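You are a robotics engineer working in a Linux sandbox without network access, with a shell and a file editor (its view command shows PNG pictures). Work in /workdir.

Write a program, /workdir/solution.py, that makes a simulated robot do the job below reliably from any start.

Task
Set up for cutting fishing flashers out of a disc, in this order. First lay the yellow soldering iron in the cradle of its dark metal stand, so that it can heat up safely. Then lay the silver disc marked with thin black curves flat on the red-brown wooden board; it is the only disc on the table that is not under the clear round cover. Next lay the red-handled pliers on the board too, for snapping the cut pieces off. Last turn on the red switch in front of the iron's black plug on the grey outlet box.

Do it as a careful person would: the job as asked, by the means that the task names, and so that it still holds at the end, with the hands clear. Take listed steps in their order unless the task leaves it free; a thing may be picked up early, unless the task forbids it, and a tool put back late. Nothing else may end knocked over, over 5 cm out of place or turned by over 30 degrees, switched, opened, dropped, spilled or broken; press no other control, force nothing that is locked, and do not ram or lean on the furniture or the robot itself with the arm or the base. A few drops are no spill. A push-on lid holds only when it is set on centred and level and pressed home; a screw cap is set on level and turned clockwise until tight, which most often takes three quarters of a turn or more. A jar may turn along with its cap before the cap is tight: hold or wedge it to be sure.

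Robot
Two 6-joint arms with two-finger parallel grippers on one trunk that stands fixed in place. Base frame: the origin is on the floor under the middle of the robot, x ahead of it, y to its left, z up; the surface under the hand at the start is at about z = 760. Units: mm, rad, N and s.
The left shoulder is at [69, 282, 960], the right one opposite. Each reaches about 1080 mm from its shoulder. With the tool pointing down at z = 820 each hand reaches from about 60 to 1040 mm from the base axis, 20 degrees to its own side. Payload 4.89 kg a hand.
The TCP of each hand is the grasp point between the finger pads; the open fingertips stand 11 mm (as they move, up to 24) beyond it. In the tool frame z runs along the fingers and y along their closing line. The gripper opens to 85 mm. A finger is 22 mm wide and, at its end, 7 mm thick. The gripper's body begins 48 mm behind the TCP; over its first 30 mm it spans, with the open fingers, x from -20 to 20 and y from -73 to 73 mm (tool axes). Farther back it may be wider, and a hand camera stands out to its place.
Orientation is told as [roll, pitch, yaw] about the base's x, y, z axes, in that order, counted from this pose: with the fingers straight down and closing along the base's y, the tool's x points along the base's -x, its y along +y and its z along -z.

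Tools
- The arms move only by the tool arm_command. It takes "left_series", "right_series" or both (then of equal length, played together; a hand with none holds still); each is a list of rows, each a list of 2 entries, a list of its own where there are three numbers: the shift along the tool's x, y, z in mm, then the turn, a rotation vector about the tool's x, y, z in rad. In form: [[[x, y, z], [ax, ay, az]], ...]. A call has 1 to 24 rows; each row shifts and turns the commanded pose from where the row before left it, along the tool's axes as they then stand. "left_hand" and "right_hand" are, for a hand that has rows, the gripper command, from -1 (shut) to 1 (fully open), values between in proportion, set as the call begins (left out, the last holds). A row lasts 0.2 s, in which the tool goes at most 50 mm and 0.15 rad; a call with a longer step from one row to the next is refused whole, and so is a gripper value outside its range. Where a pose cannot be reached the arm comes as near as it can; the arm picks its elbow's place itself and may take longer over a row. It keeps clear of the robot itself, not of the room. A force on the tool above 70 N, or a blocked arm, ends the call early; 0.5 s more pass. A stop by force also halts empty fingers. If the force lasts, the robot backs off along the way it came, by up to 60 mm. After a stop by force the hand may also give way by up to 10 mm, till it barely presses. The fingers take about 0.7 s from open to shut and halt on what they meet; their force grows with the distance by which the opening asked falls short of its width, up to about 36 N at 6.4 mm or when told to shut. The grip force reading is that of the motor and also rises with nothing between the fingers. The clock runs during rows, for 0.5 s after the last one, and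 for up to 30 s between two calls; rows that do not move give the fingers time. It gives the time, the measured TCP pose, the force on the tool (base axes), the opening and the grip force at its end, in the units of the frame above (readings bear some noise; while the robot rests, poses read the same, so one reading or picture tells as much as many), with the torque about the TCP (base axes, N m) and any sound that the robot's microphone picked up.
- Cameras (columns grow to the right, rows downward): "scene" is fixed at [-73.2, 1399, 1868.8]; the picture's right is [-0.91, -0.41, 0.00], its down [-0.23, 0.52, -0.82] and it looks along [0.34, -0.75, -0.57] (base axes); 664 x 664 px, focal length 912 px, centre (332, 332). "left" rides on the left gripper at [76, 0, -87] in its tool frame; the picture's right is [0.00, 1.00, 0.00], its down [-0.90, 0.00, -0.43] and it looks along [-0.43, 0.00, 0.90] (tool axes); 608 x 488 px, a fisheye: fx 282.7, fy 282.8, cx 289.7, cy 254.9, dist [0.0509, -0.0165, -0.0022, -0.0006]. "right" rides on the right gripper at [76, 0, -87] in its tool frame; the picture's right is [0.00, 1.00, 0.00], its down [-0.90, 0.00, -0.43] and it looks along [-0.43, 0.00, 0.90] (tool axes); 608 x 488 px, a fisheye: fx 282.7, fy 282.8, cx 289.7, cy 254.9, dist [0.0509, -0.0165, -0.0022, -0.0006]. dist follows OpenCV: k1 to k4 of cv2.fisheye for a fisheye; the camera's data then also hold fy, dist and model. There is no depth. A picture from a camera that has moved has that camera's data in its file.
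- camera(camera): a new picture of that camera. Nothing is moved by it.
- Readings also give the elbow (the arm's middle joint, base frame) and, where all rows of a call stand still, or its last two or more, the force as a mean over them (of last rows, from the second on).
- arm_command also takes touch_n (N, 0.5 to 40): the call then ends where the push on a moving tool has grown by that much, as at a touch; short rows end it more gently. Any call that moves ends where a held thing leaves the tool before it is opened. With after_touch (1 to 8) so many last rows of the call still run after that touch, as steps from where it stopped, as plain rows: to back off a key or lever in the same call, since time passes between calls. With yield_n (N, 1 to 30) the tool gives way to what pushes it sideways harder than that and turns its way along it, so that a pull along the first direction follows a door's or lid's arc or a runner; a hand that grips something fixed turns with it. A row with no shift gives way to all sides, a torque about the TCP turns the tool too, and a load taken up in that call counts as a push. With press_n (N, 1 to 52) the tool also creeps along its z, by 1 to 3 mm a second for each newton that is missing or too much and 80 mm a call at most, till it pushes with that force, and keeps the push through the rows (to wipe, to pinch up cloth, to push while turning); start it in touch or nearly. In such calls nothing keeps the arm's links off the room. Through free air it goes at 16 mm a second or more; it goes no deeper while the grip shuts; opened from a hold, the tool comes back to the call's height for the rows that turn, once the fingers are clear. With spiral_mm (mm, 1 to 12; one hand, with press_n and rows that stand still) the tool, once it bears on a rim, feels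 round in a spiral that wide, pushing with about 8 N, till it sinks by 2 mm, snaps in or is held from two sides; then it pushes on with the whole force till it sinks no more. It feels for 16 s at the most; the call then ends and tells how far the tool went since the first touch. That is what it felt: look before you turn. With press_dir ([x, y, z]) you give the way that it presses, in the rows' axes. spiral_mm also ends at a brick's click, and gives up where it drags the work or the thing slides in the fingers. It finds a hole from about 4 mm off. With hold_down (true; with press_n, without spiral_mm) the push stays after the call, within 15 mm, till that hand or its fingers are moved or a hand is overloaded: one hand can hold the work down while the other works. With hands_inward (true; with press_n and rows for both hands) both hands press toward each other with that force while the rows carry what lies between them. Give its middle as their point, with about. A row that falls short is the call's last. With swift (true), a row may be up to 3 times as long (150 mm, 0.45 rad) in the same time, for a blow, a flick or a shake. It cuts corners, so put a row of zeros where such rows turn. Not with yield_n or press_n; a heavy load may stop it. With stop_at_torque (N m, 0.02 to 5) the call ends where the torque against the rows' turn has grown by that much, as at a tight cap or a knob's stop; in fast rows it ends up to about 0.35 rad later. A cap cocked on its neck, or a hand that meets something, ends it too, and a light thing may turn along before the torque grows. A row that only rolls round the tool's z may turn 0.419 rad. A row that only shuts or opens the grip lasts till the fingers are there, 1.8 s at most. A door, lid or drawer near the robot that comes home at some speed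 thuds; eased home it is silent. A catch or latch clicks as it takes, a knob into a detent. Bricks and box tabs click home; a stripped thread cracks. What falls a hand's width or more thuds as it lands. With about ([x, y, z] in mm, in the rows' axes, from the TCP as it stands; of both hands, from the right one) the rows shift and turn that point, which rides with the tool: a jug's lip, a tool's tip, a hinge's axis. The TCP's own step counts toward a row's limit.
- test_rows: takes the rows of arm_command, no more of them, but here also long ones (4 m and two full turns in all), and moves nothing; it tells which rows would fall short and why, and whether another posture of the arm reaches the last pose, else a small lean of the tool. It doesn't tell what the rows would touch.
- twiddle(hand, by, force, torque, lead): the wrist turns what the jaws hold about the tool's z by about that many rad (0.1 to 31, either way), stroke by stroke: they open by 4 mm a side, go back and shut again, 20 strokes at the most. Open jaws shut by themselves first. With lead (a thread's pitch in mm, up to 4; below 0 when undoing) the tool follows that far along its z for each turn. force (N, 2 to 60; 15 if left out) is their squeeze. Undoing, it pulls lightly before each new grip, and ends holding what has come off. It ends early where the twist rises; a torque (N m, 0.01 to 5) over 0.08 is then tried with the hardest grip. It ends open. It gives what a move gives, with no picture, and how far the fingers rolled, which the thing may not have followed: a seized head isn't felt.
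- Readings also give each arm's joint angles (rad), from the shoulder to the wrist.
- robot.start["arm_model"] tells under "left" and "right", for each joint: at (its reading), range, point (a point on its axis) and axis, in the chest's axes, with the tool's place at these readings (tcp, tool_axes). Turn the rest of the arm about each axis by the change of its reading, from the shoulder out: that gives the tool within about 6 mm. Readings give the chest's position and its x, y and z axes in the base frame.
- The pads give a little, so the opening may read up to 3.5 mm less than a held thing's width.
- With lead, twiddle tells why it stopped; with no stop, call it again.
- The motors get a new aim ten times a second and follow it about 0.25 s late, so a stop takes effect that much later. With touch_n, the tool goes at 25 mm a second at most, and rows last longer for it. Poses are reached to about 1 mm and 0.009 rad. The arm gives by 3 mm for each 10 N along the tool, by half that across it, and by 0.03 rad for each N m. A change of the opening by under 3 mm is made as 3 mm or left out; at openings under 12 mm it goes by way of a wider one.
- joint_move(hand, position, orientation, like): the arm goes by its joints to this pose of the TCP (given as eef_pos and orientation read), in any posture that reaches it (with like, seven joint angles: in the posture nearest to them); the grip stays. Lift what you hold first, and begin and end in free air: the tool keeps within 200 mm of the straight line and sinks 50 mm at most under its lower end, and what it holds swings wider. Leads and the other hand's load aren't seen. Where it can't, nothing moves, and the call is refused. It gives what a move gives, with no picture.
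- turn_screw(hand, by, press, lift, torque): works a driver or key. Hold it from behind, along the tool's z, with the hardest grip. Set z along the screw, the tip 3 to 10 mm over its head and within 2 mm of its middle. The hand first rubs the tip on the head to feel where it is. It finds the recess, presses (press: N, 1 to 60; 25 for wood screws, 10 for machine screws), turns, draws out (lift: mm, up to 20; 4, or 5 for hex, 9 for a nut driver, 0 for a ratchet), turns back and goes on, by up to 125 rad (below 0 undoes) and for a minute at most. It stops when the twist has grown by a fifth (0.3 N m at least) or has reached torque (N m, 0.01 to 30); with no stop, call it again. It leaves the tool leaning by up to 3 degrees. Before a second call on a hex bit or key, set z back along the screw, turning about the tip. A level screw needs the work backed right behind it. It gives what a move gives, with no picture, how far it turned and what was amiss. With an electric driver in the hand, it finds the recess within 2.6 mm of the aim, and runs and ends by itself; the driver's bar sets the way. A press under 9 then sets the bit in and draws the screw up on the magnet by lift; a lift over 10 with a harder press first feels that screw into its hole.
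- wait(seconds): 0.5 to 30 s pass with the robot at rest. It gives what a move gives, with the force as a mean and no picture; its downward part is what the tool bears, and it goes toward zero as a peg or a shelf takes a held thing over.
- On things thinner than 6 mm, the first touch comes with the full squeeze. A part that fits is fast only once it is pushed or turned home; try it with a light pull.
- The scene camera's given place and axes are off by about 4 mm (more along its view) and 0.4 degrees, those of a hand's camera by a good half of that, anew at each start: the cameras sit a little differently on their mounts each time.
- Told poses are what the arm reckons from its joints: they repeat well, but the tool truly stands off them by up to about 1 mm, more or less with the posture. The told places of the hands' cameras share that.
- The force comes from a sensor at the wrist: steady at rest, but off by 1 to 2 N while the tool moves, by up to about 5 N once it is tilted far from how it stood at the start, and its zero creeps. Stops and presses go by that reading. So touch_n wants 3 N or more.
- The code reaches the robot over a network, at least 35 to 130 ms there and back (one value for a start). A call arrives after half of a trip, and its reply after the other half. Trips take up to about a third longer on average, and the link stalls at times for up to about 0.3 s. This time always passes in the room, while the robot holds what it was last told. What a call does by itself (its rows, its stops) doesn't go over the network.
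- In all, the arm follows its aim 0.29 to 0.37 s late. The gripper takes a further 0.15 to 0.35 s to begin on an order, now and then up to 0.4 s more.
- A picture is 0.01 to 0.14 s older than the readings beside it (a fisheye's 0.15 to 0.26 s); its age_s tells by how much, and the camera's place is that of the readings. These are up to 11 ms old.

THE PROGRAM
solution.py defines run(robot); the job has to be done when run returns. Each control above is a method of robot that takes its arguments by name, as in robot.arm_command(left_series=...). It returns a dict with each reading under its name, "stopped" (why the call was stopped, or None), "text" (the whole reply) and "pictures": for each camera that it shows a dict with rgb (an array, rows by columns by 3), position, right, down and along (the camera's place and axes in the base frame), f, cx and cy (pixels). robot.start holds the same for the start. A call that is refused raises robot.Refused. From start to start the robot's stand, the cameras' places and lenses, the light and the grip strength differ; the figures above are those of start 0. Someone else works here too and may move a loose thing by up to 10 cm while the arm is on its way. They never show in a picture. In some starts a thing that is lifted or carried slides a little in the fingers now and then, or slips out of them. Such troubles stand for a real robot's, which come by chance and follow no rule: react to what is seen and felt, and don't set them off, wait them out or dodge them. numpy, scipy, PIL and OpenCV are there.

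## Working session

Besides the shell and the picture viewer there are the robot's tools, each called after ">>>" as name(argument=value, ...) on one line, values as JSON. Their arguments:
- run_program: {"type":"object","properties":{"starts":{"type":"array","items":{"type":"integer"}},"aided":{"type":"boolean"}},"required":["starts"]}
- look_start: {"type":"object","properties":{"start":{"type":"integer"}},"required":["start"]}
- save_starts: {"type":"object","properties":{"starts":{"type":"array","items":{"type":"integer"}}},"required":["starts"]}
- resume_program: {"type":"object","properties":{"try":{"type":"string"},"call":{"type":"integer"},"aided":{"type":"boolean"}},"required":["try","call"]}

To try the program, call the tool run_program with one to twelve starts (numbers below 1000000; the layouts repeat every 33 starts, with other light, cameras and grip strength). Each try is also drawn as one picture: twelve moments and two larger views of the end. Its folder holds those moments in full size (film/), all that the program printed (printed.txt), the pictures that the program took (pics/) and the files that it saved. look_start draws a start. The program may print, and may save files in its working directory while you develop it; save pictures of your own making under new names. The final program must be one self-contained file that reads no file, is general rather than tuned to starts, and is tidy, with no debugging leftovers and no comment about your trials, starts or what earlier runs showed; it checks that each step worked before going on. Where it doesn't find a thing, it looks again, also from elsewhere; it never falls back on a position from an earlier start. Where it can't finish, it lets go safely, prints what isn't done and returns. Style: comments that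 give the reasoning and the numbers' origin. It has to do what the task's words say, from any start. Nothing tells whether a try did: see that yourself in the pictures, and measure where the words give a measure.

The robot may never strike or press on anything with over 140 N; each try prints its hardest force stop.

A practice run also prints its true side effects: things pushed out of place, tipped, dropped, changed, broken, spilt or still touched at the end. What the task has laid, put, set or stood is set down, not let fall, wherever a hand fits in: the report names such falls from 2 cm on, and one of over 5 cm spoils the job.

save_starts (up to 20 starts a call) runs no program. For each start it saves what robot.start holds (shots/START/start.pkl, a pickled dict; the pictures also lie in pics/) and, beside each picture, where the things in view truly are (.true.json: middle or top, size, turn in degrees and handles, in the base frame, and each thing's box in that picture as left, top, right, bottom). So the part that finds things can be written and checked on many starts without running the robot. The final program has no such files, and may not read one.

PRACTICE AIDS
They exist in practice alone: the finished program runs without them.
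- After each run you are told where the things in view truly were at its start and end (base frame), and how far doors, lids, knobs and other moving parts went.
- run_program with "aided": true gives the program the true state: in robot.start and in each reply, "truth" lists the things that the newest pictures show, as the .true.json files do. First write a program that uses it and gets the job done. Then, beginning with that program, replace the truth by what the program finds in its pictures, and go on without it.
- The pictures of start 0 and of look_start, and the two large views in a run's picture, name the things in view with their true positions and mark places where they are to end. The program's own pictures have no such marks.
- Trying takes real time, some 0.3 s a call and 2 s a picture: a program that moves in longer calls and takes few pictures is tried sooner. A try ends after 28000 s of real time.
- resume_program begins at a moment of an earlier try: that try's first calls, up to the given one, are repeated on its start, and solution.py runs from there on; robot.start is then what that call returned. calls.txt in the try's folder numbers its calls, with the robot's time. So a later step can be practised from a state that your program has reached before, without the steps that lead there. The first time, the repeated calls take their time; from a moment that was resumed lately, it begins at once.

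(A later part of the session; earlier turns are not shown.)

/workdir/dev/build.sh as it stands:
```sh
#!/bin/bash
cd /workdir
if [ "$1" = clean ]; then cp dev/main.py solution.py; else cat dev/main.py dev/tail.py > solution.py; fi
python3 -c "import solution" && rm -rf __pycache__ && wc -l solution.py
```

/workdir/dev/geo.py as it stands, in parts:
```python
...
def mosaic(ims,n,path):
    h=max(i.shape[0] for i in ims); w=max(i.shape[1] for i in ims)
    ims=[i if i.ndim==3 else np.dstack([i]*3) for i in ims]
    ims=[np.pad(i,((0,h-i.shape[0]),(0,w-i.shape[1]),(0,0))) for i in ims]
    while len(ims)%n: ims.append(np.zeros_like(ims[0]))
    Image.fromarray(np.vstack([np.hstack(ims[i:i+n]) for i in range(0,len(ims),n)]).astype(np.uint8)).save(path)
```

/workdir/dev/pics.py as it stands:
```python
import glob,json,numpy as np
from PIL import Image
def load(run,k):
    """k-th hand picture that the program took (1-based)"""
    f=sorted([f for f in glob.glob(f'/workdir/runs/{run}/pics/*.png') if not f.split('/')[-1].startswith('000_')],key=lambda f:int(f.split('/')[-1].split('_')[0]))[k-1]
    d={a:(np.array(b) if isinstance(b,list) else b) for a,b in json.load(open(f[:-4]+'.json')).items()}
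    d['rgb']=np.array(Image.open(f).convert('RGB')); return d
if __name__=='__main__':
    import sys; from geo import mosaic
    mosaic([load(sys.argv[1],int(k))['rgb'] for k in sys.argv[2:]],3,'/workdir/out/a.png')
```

>>> run_program(starts=[0,1,2,3,4,5])

```text
start 0: the program ran to its end; ended at 826 s after 569 calls; force stops 0; side effects: pliers was dropped, not set down; pliers was let fall 9 cm into its place; picture: runs/017_start0/film.png
truly, at the start (base frame, mm): soldering iron middle [712.0, 103.0, 782.0], turned -90.0 degrees; iron stand cradle top [500.0, -10.0, 784.0], turned -90.0 degrees; marked disc middle [410.0, 270.0, 847.0], turned -90.0 degrees; teak board middle [700.0, 335.0, 766.0], turned -90.0 degrees; pliers middle [623.0, -393.0, 768.0], turned -72.0 degrees; first outlet switch middle [751.0, -247.0, 802.0], turned to -14.0 degrees (shut -14.0, open 14.0); brass wool middle [605.0, -215.0, 785.0], turned -70.0 degrees; tip cleaner pot middle [605.0, -215.0, 779.0], turned -70.0 degrees; iron stand middle [500.0, 0.0, 787.0], turned -90.0 degrees; second outlet switch middle [751.0, -350.0, 802.0], turned to -14.0 degrees (shut -14.0, open 14.0); fume fan switch middle [960.0, 270.0, 916.0], turned to -14.0 degrees (shut -14.0, open 14.0); bead jar lid middle [410.0, 270.0, 839.0], turned -90.0 degrees; dusty carbon filter middle [919.0, 310.0, 854.0], turned -90.0 degrees; soldering iron plug middle [825.0, -247.0, 827.0], turned -90.0 degrees; fishing line spool middle [966.0, 420.0, 1300.0], turned -71.0 degrees; fume fan plug middle [825.0, -350.0, 827.0], turned -90.0 degrees
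truly, at the end (base frame, mm): soldering iron middle [500.0, -15.0, 801.0], turned -90.0 degrees; iron stand cradle top [500.0, -10.0, 784.0], turned -90.0 degrees; marked disc middle [667.0, 407.0, 773.0], turned -75.0 degrees; teak board middle [700.0, 335.0, 766.0], turned -90.0 degrees; pliers middle [699.0, -228.0, 768.0], turned -100.0 degrees; first outlet switch middle [751.0, -247.0, 802.0], turned to -13.9 degrees (shut -14.0, open 14.0); bead jar lid middle [410.0, 270.0, 839.0], turned -90.0 degrees; bead jar middle [410.0, 270.0, 801.0], turned -90.0 degrees; steel dish middle [615.0, 650.0, 771.0], turned -87.0 degrees; pierced flasher leaf middle [616.0, 650.0, 765.0], turned -85.0 degrees; third outlet switch middle [751.0, -453.0, 802.0], turned to -14.0 degrees (shut -14.0, open 14.0); brass wool middle [604.0, -216.0, 785.0], turned -73.0 degrees; tip cleaner pot middle [605.0, -215.0, 779.0], turned -70.0 degrees; red scrap tray middle [420.0, 800.0, 771.0], turned -90.0 degrees; spoilt leaf middle [439.0, 800.0, 765.0], turned 103.0 degrees; spoilt leaf middle [403.0, 800.0, 765.0], turned -82.0 degrees
truly, parts that move: first outlet switch turns from -14 (shut) to 14 (open) degrees: -14 at the start, -14 to -13.6 on the way, -13.9 at the end; second outlet switch turns from -14 (shut) to 14 (open) degrees: -14 at the start, -14 to -14 on the way, -14 at the end; fume fan switch turns from -14 (shut) to 14 (open) degrees: -14 at the start, -14 to -14 on the way, -14 at the end; third outlet switch turns from -14 (shut) to 14 (open) degrees: -14 at the start, -14 to -14 on the way, -14 at the end
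FORCED ['pliers', 0.27] 0
Setback while trying to lay the pliers on the board: forced drop.
Setback while trying to lay the pliers on the board: the pliers could not be gripped.
Setback while trying to lay the pliers on the board: the pliers could not be gripped.
Setback while trying to lay the pliers on the board: the pliers could not be gripped.
Setback while trying to lay the pliers on the board: the pliers could not be gripped.
Setback while trying to lay the pliers on the board: the pliers could not be gripped.
Not done: lay the pliers on the board; turn on the iron's switch.

start 1: the program ran to its end; ended at 311 s after 196 calls; force stops 0; side effects: none; picture: runs/017_start1/film.png
truly, at the start (base frame, mm): soldering iron middle [662.0, 103.0, 782.0], turned -90.0 degrees; iron stand cradle top [450.0, -10.0, 784.0], turned -90.0 degrees; marked disc middle [360.0, 270.0, 847.0], turned -90.0 degrees; teak board middle [650.0, 335.0, 766.0], turned -90.0 degrees; pliers middle [573.0, -393.0, 768.0], turned -72.0 degrees; first outlet switch middle [701.0, -247.0, 802.0], turned to -14.0 degrees (shut -14.0, open 14.0); brass wool middle [555.0, -215.0, 785.0], turned -70.0 degrees; tip cleaner pot middle [555.0, -215.0, 779.0], turned -70.0 degrees; bead jar lid middle [360.0, 270.0, 839.0], turned -90.0 degrees; second outlet switch middle [701.0, -350.0, 802.0], turned to -14.0 degrees (shut -14.0, open 14.0); soldering iron plug middle [775.0, -247.0, 827.0], turned -90.0 degrees; fume fan plug middle [775.0, -350.0, 827.0], turned -90.0 degrees; bead jar middle [360.0, 270.0, 801.0], turned -90.0 degrees; third outlet switch middle [701.0, -453.0, 802.0], turned to -14.0 degrees (shut -14.0, open 14.0); iron stand middle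 [450.0, 0.0, 787.0], turned -90.0 degrees; dusty carbon filter middle [869.0, 310.0, 854.0], turned -90.0 degrees
truly, at the end (base frame, mm): soldering iron middle [450.0, -17.0, 801.0], turned -90.0 degrees; iron stand cradle top [450.0, -10.0, 784.0], turned -90.0 degrees; marked disc middle [618.0, 407.0, 773.0], turned -75.0 degrees; teak board middle [650.0, 335.0, 766.0], turned -90.0 degrees; pliers middle [600.0, 222.0, 780.0], turned 44.0 degrees; first outlet switch middle [703.0, -247.0, 802.0], turned to 14.0 degrees (shut -14.0, open 14.0); bead jar lid middle [360.0, 270.0, 839.0], turned -90.0 degrees; bead jar middle [360.0, 270.0, 801.0], turned -90.0 degrees; steel dish middle [565.0, 650.0, 771.0], turned -87.0 degrees; pierced flasher leaf middle [566.0, 650.0, 765.0], turned -85.0 degrees; third outlet switch middle [701.0, -453.0, 802.0], turned to -14.0 degrees (shut -14.0, open 14.0); second outlet switch middle [701.0, -350.0, 802.0], turned to -14.0 degrees (shut -14.0, open 14.0); brass wool middle [553.0, -209.0, 785.0], turned -69.0 degrees; tip cleaner pot middle [552.0, -208.0, 779.0], turned -70.0 degrees; spindle cover middle [715.0, 635.0, 788.0], turned -90.0 degrees; red scrap tray middle [370.0, 800.0, 771.0], turned -90.0 degrees
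truly, parts that move: first outlet switch turns from -14 (shut) to 14 (open) degrees: -14 at the start, -14 to 14 on the way, 14 at the end; second outlet switch turns from -14 (shut) to 14 (open) degrees: -14 at the start, -14 to -14 on the way, -14 at the end; third outlet switch turns from -14 (shut) to 14 (open) degrees: -14 at the start, -14 to -14 on the way, -14 at the end; fume fan switch turns from -14 (shut) to 14 (open) degrees: -14 at the start, -14 to -14 on the way, -14 at the end
FORCED ['pliers', 0.18] 1
Setback while trying to lay the pliers on the board: forced drop.
All done.

start 2: the program ran to its end; ended at 369 s after 206 calls; force stops 0; side effects: none; picture: runs/017_start2/film.png
truly, at the start (base frame, mm): soldering iron middle [762.0, 3.0, 782.0], turned -90.0 degrees; iron stand cradle top [550.0, -110.0, 784.0], turned -90.0 degrees; marked disc middle [460.0, 170.0, 847.0], turned -90.0 degrees; teak board middle [750.0, 235.0, 766.0], turned -90.0 degrees; pliers middle [673.0, -493.0, 768.0], turned -72.0 degrees; first outlet switch middle [801.0, -347.0, 802.0], turned to -14.0 degrees (shut -14.0, open 14.0); bead jar lid middle [460.0, 170.0, 839.0], turned -90.0 degrees; bead jar middle [460.0, 170.0, 801.0], turned -90.0 degrees; brass wool middle [655.0, -315.0, 785.0], turned -70.0 degrees; second outlet switch middle [801.0, -450.0, 802.0], turned to -14.0 degrees (shut -14.0, open 14.0); tip cleaner pot middle [655.0, -315.0, 779.0], turned -70.0 degrees; soldering iron plug middle [875.0, -347.0, 827.0], turned -90.0 degrees; fume fan plug middle [875.0, -450.0, 827.0], turned -90.0 degrees; third outlet switch middle [801.0, -553.0, 802.0], turned to -14.0 degrees (shut -14.0, open 14.0);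 iron stand middle [550.0, -100.0, 787.0], turned -90.0 degrees; soldering iron cord middle [943.0, -212.0, 784.0]
truly, at the end (base frame, mm): soldering iron middle [550.0, -121.0, 800.0], turned -90.0 degrees; iron stand cradle top [550.0, -110.0, 784.0], turned -90.0 degrees; marked disc middle [714.0, 306.0, 773.0], turned -75.0 degrees; teak board middle [750.0, 235.0, 766.0], turned -90.0 degrees; pliers middle [765.0, 188.0, 780.0], turned 43.0 degrees; first outlet switch middle [803.0, -347.0, 802.0], turned to 14.0 degrees (shut -14.0, open 14.0); bead jar lid middle [460.0, 170.0, 839.0], turned -90.0 degrees; steel dish middle [665.0, 550.0, 771.0], turned -87.0 degrees; pierced flasher leaf middle [666.0, 550.0, 765.0], turned -85.0 degrees; brass wool middle [654.0, -319.0, 785.0], turned -72.0 degrees; tip cleaner pot middle [654.0, -318.0, 779.0], turned -70.0 degrees; bead jar middle [460.0, 170.0, 801.0], turned -90.0 degrees; rough flasher leaf middle [665.0, 684.0, 761.0], turned -70.0 degrees
truly, parts that move: first outlet switch turns from -14 (shut) to 14 (open) degrees: -14 at the start, -14 to 14 on the way, 14 at the end; second outlet switch turns from -14 (shut) to 14 (open) degrees: -14 at the start, -14 to -14 on the way, -14 at the end; third outlet switch turns from -14 (shut) to 14 (open) degrees: -14 at the start, -14 to -14 on the way, -14 at the end; fume fan switch turns from -14 (shut) to 14 (open) degrees: -14 at the start, -14 to -14 on the way, -14 at the end
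FORCED ['pliers', 0.42] 2
Setback while trying to lay the pliers on the board: forced drop.
Setback while trying to lay the pliers on the board: it slipped out of the fingers.
All done.

start 3: the program ran to its end; ended at 258 s after 156 calls; force stops 0; side effects: none; picture: runs/017_start3/film.png
truly, at the start (base frame, mm): soldering iron middle [812.0, 53.0, 782.0], turned -90.0 degrees; iron stand cradle top [600.0, -60.0, 784.0], turned -90.0 degrees; marked disc middle [510.0, 220.0, 847.0], turned -90.0 degrees; teak board middle [800.0, 285.0, 766.0], turned -90.0 degrees; pliers middle [723.0, -443.0, 768.0], turned -72.0 degrees; first outlet switch middle [851.0, -297.0, 802.0], turned to -14.0 degrees (shut -14.0, open 14.0); bead jar lid middle [510.0, 220.0, 839.0], turned -90.0 degrees; bead jar middle [510.0, 220.0, 801.0], turned -90.0 degrees; brass wool middle [705.0, -265.0, 785.0], turned -70.0 degrees; tip cleaner pot middle [705.0, -265.0, 779.0], turned -70.0 degrees; second outlet switch middle [851.0, -400.0, 802.0], turned to -14.0 degrees (shut -14.0, open 14.0); soldering iron plug middle [925.0, -297.0, 827.0], turned -90.0 degrees; fume fan plug middle [925.0, -400.0, 827.0], turned -90.0 degrees; third outlet switch middle [851.0, -503.0, 802.0], turned to -14.0 degrees (shut -14.0, open 14.0); iron stand middle [600.0, -50.0, 787.0], turned -90.0 degrees
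truly, at the end (base frame, mm): soldering iron middle [600.0, -71.0, 800.0], turned -90.0 degrees; iron stand cradle top [600.0, -60.0, 784.0], turned -90.0 degrees; marked disc middle [766.0, 357.0, 773.0], turned -75.0 degrees; teak board middle [800.0, 285.0, 766.0], turned -90.0 degrees; pliers middle [745.0, 193.0, 780.0], turned -135.0 degrees; first outlet switch middle [853.0, -297.0, 802.0], turned to 14.0 degrees (shut -14.0, open 14.0); bead jar lid middle [510.0, 220.0, 839.0], turned -90.0 degrees; bead jar middle [510.0, 220.0, 801.0], turned -90.0 degrees; steel dish middle [715.0, 600.0, 771.0], turned -87.0 degrees; pierced flasher leaf middle [716.0, 600.0, 765.0], turned -85.0 degrees; brass wool middle [705.0, -265.0, 785.0], turned -70.0 degrees
truly, parts that move: first outlet switch turns from -14 (shut) to 14 (open) degrees: -14 at the start, -14 to 14 on the way, 14 at the end; second outlet switch turns from -14 (shut) to 14 (open) degrees: -14 at the start, -14 to -14 on the way, -14 at the end; third outlet switch turns from -14 (shut) to 14 (open) degrees: -14 at the start, -14 to -14 on the way, -14 at the end; fume fan switch turns from -14 (shut) to 14 (open) degrees: -14 at the start, -14 to -14 on the way, -14 at the end
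FORCED ['iron', 0.55] 3
Setback while trying to lay the iron in its stand: forced drop.
Setback while trying to lay the iron in its stand: it slipped out of the fingers.
All done.

start 4: the program ran to its end; ended at 233 s after 136 calls; force stops 0; side effects: none; picture: runs/017_start4/film.png
truly, at the start (base frame, mm): soldering iron middle [762.0, 53.0, 782.0], turned -90.0 degrees; iron stand cradle top [550.0, -60.0, 784.0], turned -90.0 degrees; marked disc middle [460.0, 220.0, 847.0], turned -90.0 degrees; teak board middle [750.0, 285.0, 766.0], turned -90.0 degrees; pliers middle [673.0, -443.0, 768.0], turned -72.0 degrees; first outlet switch middle [801.0, -297.0, 802.0], turned to -14.0 degrees (shut -14.0, open 14.0); brass wool middle [655.0, -265.0, 785.0], turned -70.0 degrees; tip cleaner pot middle [655.0, -265.0, 779.0], turned -70.0 degrees; bead jar lid middle [460.0, 220.0, 839.0], turned -90.0 degrees; second outlet switch middle [801.0, -400.0, 802.0], turned to -14.0 degrees (shut -14.0, open 14.0); bead jar middle [460.0, 220.0, 801.0], turned -90.0 degrees; soldering iron plug middle [875.0, -297.0, 827.0], turned -90.0 degrees; fume fan plug middle [875.0, -400.0, 827.0], turned -90.0 degrees; third outlet switch middle [801.0, -503.0, 802.0], turned to -14.0 degrees (shut -14.0, open 14.0); iron stand middle [550.0, -50.0, 787.0], turned -90.0 degrees; dusty carbon filter middle [969.0, 260.0, 854.0], turned -90.0 degrees
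truly, at the end (base frame, mm): soldering iron middle [550.0, -73.0, 800.0], turned -90.0 degrees; iron stand cradle top [550.0, -60.0, 784.0], turned -90.0 degrees; marked disc middle [718.0, 356.0, 773.0], turned -76.0 degrees; teak board middle [750.0, 285.0, 766.0], turned -90.0 degrees; pliers middle [699.0, 193.0, 780.0], turned -135.0 degrees; first outlet switch middle [803.0, -297.0, 802.0], turned to 14.0 degrees (shut -14.0, open 14.0); bead jar lid middle [460.0, 220.0, 839.0], turned -90.0 degrees; bead jar middle [460.0, 220.0, 801.0], turned -90.0 degrees; steel dish middle [665.0, 600.0, 771.0], turned -87.0 degrees; pierced flasher leaf middle [666.0, 600.0, 765.0], turned -85.0 degrees; red scrap tray middle [470.0, 750.0, 771.0], turned -90.0 degrees; brass wool middle [656.0, -267.0, 785.0], turned -71.0 degrees; tip cleaner pot middle [655.0, -265.0, 779.0], turned -70.0 degrees
truly, parts that move: first outlet switch turns from -14 (shut) to 14 (open) degrees: -14 at the start, -14 to 14 on the way, 14 at the end; second outlet switch turns from -14 (shut) to 14 (open) degrees: -14 at the start, -14 to -14 on the way, -14 at the end; third outlet switch turns from -14 (shut) to 14 (open) degrees: -14 at the start, -14 to -14 on the way, -14 at the end; fume fan switch turns from -14 (shut) to 14 (open) degrees: -14 at the start, -14 to -14 on the way, -14 at the end; right tackle box latch turns from 0 (shut) to 80 (open) degrees: -0 at the start, -0 to -0 on the way, -0 at the end
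FORCED ['iron', 0.82] 4
Setback while trying to lay the iron in its stand: forced drop.
All done.

start 5: the program ran to its end; ended at 251 s after 154 calls; force stops 0; side effects: none; picture: runs/017_start5/film.png
truly, at the start (base frame, mm): soldering iron middle [712.0, 203.0, 782.0], turned -90.0 degrees; iron stand cradle top [500.0, 90.0, 784.0], turned -90.0 degrees; marked disc middle [410.0, 370.0, 847.0], turned -90.0 degrees; teak board middle [700.0, 435.0, 766.0], turned -90.0 degrees; pliers middle [623.0, -293.0, 768.0], turned -72.0 degrees; first outlet switch middle [751.0, -147.0, 802.0], turned to -14.0 degrees (shut -14.0, open 14.0); brass wool middle [605.0, -115.0, 785.0], turned -70.0 degrees; tip cleaner pot middle [605.0, -115.0, 779.0], turned -70.0 degrees; soldering iron plug middle [825.0, -147.0, 827.0], turned -90.0 degrees; bead jar lid middle [410.0, 370.0, 839.0], turned -90.0 degrees; second outlet switch middle [751.0, -250.0, 802.0], turned to -14.0 degrees (shut -14.0, open 14.0); fume fan plug middle [825.0, -250.0, 827.0], turned -90.0 degrees; iron stand middle [500.0, 100.0, 787.0], turned -90.0 degrees; bead jar middle [410.0, 370.0, 801.0], turned -90.0 degrees; soldering iron cord middle [893.0, -12.0, 784.0]; third outlet switch middle [751.0, -353.0, 802.0], turned to -14.0 degrees (shut -14.0, open 14.0)
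truly, at the end (base frame, mm): soldering iron middle [499.0, 84.0, 801.0], turned -90.0 degrees; iron stand cradle top [499.0, 90.0, 784.0], turned -90.0 degrees; marked disc middle [667.0, 509.0, 773.0], turned -75.0 degrees; teak board middle [700.0, 435.0, 766.0], turned -90.0 degrees; pliers middle [652.0, 344.0, 780.0], turned -135.0 degrees; first outlet switch middle [753.0, -147.0, 802.0], turned to 14.0 degrees (shut -14.0, open 14.0); bead jar lid middle [410.0, 370.0, 839.0], turned -90.0 degrees; bead jar middle [410.0, 370.0, 801.0], turned -90.0 degrees; rinse bowl middle [676.0, -770.0, 901.0], turned -90.0 degrees; third outlet switch middle [751.0, -353.0, 802.0], turned to -14.0 degrees (shut -14.0, open 14.0); steel dish middle [615.0, 750.0, 771.0], turned -87.0 degrees; pierced flasher leaf middle [616.0, 750.0, 765.0], turned -85.0 degrees
truly, parts that move: first outlet switch turns from -14 (shut) to 14 (open) degrees: -14 at the start, -14 to 14 on the way, 14 at the end; second outlet switch turns from -14 (shut) to 14 (open) degrees: -14 at the start, -14 to -14 on the way, -14 at the end; third outlet switch turns from -14 (shut) to 14 (open) degrees: -14 at the start, -14 to -14 on the way, -14 at the end; fume fan switch turns from -14 (shut) to 14 (open) degrees: -14 at the start, -14 to -14 on the way, -14 at the end
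FORCED ['iron', 1.0] 5
Setback while trying to lay the iron in its stand: forced drop.
All done.
```

```bash
cd /workdir; dev/build.sh
grep -n "PICTURE\|grip 0\|SETB" runs/017_start2/log.txt | awk '$2>150' | cut -c1-60 | tr '\n' ' '; echo; grep -A14 "grip 0 -> " runs/017_start2/log.txt | tail -42 | head -22 | cut -c1-150; python3 - <<'E'
import sys; sys.path.insert(0,'/workdir/dev')
from pics import load; from geo import *
ims=[load('017_start0',k)['rgb'] for k in (28,29,30)]+[load('017_start2',k)['rgb'] for k in (36,37,38)]
mosaic(ims,3,'/workdir/out/a.png')
E
```

```text
897 solution.py
116: 153.3 L PICTURE 22 w 85.2 120: 158.8 R PICTURE 23 w 85.2 125: 182.0 R PICTURE 24 w 85.2 128: 186.5 R PICTURE 25 w 85.2 130: 189.8 R PICTURE 26 w 85.2 134: 216.3 R PICTURE 27 w 85.2 139: 222.7 R PICTURE 28 w 80.3 143: 224.2 R PICTURE 29 w 80.3 148: 229.1 R PICTURE 30 w 80.3 157: 241.3 R PICTURE 31 w 80.3 164: 246.4 R PICTURE 32 w 80.3 168: 250.2 R PICTURE 33 w 80.3 171: 252.6 R grip 0 -> 55.2 F [-1.5 -1.2  4.3]  172: 254.1 SETBACK it slipped out of the fingers 174: 254.9 R grip 0 -> 0.0 F [-0.2 -0.2  0.1]  178: 263.0 L PICTURE 34 w 85.2 182: 269.0 R PICTURE 35 w 85.2 185: 271.7 R PICTURE 36 w 85.2 190: 278.1 R PICTURE 37 w 80.3 194: 279.6 R PICTURE 38 w 80.3 198: 283.5 R PICTURE 39 w 80.3 207: 295.5 R PICTURE 40 w 80.3 213: 299.7 R PICTURE 41 w 80.3 217: 303.7 R PICTURE 42 w 80.3 220: 306.3 R grip 0 -> 55.2 F [1.1 0.9 3.3]  223: 314.9 R PICTURE 43 w 55.2 232: 331.5 L PICTURE 44 w 85.2 235: 335.4 L PICTURE 45 w 85.2 239: 339.0 L PICTURE 46 w 85.2 245: 347.9 R PICTURE 47 w 85.2 
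 158.8 R PICTURE 23 w 85.2
 158.8   search pliers 130 [763.5 -508.6 768.0 -174.6deg sp0.29] s=0.16
 158.8   search pliers 420 [683.3 -488.2 768.0 -72.0deg sp-0.00] s=0.90
 158.8   search pliers 420 [863.1 -428.8 768.0 -24.8deg sp0.29] s=0.13
 182.0 R move [ 739.2 -488.2  931. ] [0. 0. 0.] {'opening': 85.0} err [-0.  -0.1 -0.2] F [ 0.   0.1 -0.2] w 85.2 el 1.46  
 182.0 R PICTURE 24 w 85.2
 182.0   search pliers 130 [768.5 -499.1 768.0 -178.6deg sp0.33] s=0.21
--
 252.6 R grip 0 -> 55.2 F [-1.5 -1.2  4.3] 
 254.1 SETBACK it slipped out of the fingers
 254.1 R move [ 692.8 -156.1  875. ] [  0.4 -17.1 -93. ] {'step': 20} err [-0.6  0.3 -5.3] F [ 0.  -0.2 -0.3] w 0.0 el 1.41  stopped in row 5 (right h
 254.9 R grip 0 -> 0.0 F [-0.2 -0.2  0.1] 
 256.4 R move [ 692.2 -156.   920. ] [  0.3 -17.1 -92.8] {'step': 25} err [-0.1 -0.1  0.2] F [ 0.1 -0.2 -0.6] w 0.0 el 1.35  
 260.1 R move [ 420. -480. 1050.] [0. 0. 0.] {'opening': 85.0} err [-0.6  0.1 -0.2] F [ 0.1  0.  -0.4] w 85.2 el 2.10  
 263.0 L move [ 698.8  246.  1126.5] [  0.  -14.3 -15.2] {'opening': 85.0} err [ 0.3 -1.1  0.1] F [ 0.5 -0.1  0.2] w 85.2 el 1.42  
 263.0 L PICTURE 34 w 85.2
 263.0   search wooden board 130 [745.8 233.1 772.0 89.8deg] s=0.95
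 265.9 L move [ 420.  480. 1050.] [0. 0. 0.] {'opening': 85.0} err [-0.5  0.6 -0.8] F [0.8 0.1 0. ] w 85.2 el 2.10  
 269.0 R move [ 749.2 -148.9  931. ] [0. 0. 0.] {'opening': 85.0} err [ 0.1  0.1 -1.3] F [ 0.1 -0.2 -0.3] w 85.2 el 1.25  
 269.0 R PICTURE 35 w 85.2
 269.0   search pliers 130 [689.0 -229.4 768.0 -88.3deg sp-0.00] s=0.66
 271.7 R move [ 745.  -229.4  931. ] [0. 0. 0.] {'opening': 85.0} err [ 0.2 -0.4  0.1] F [-0.2  0.   0.3] w 85.2 el 1.36  
```

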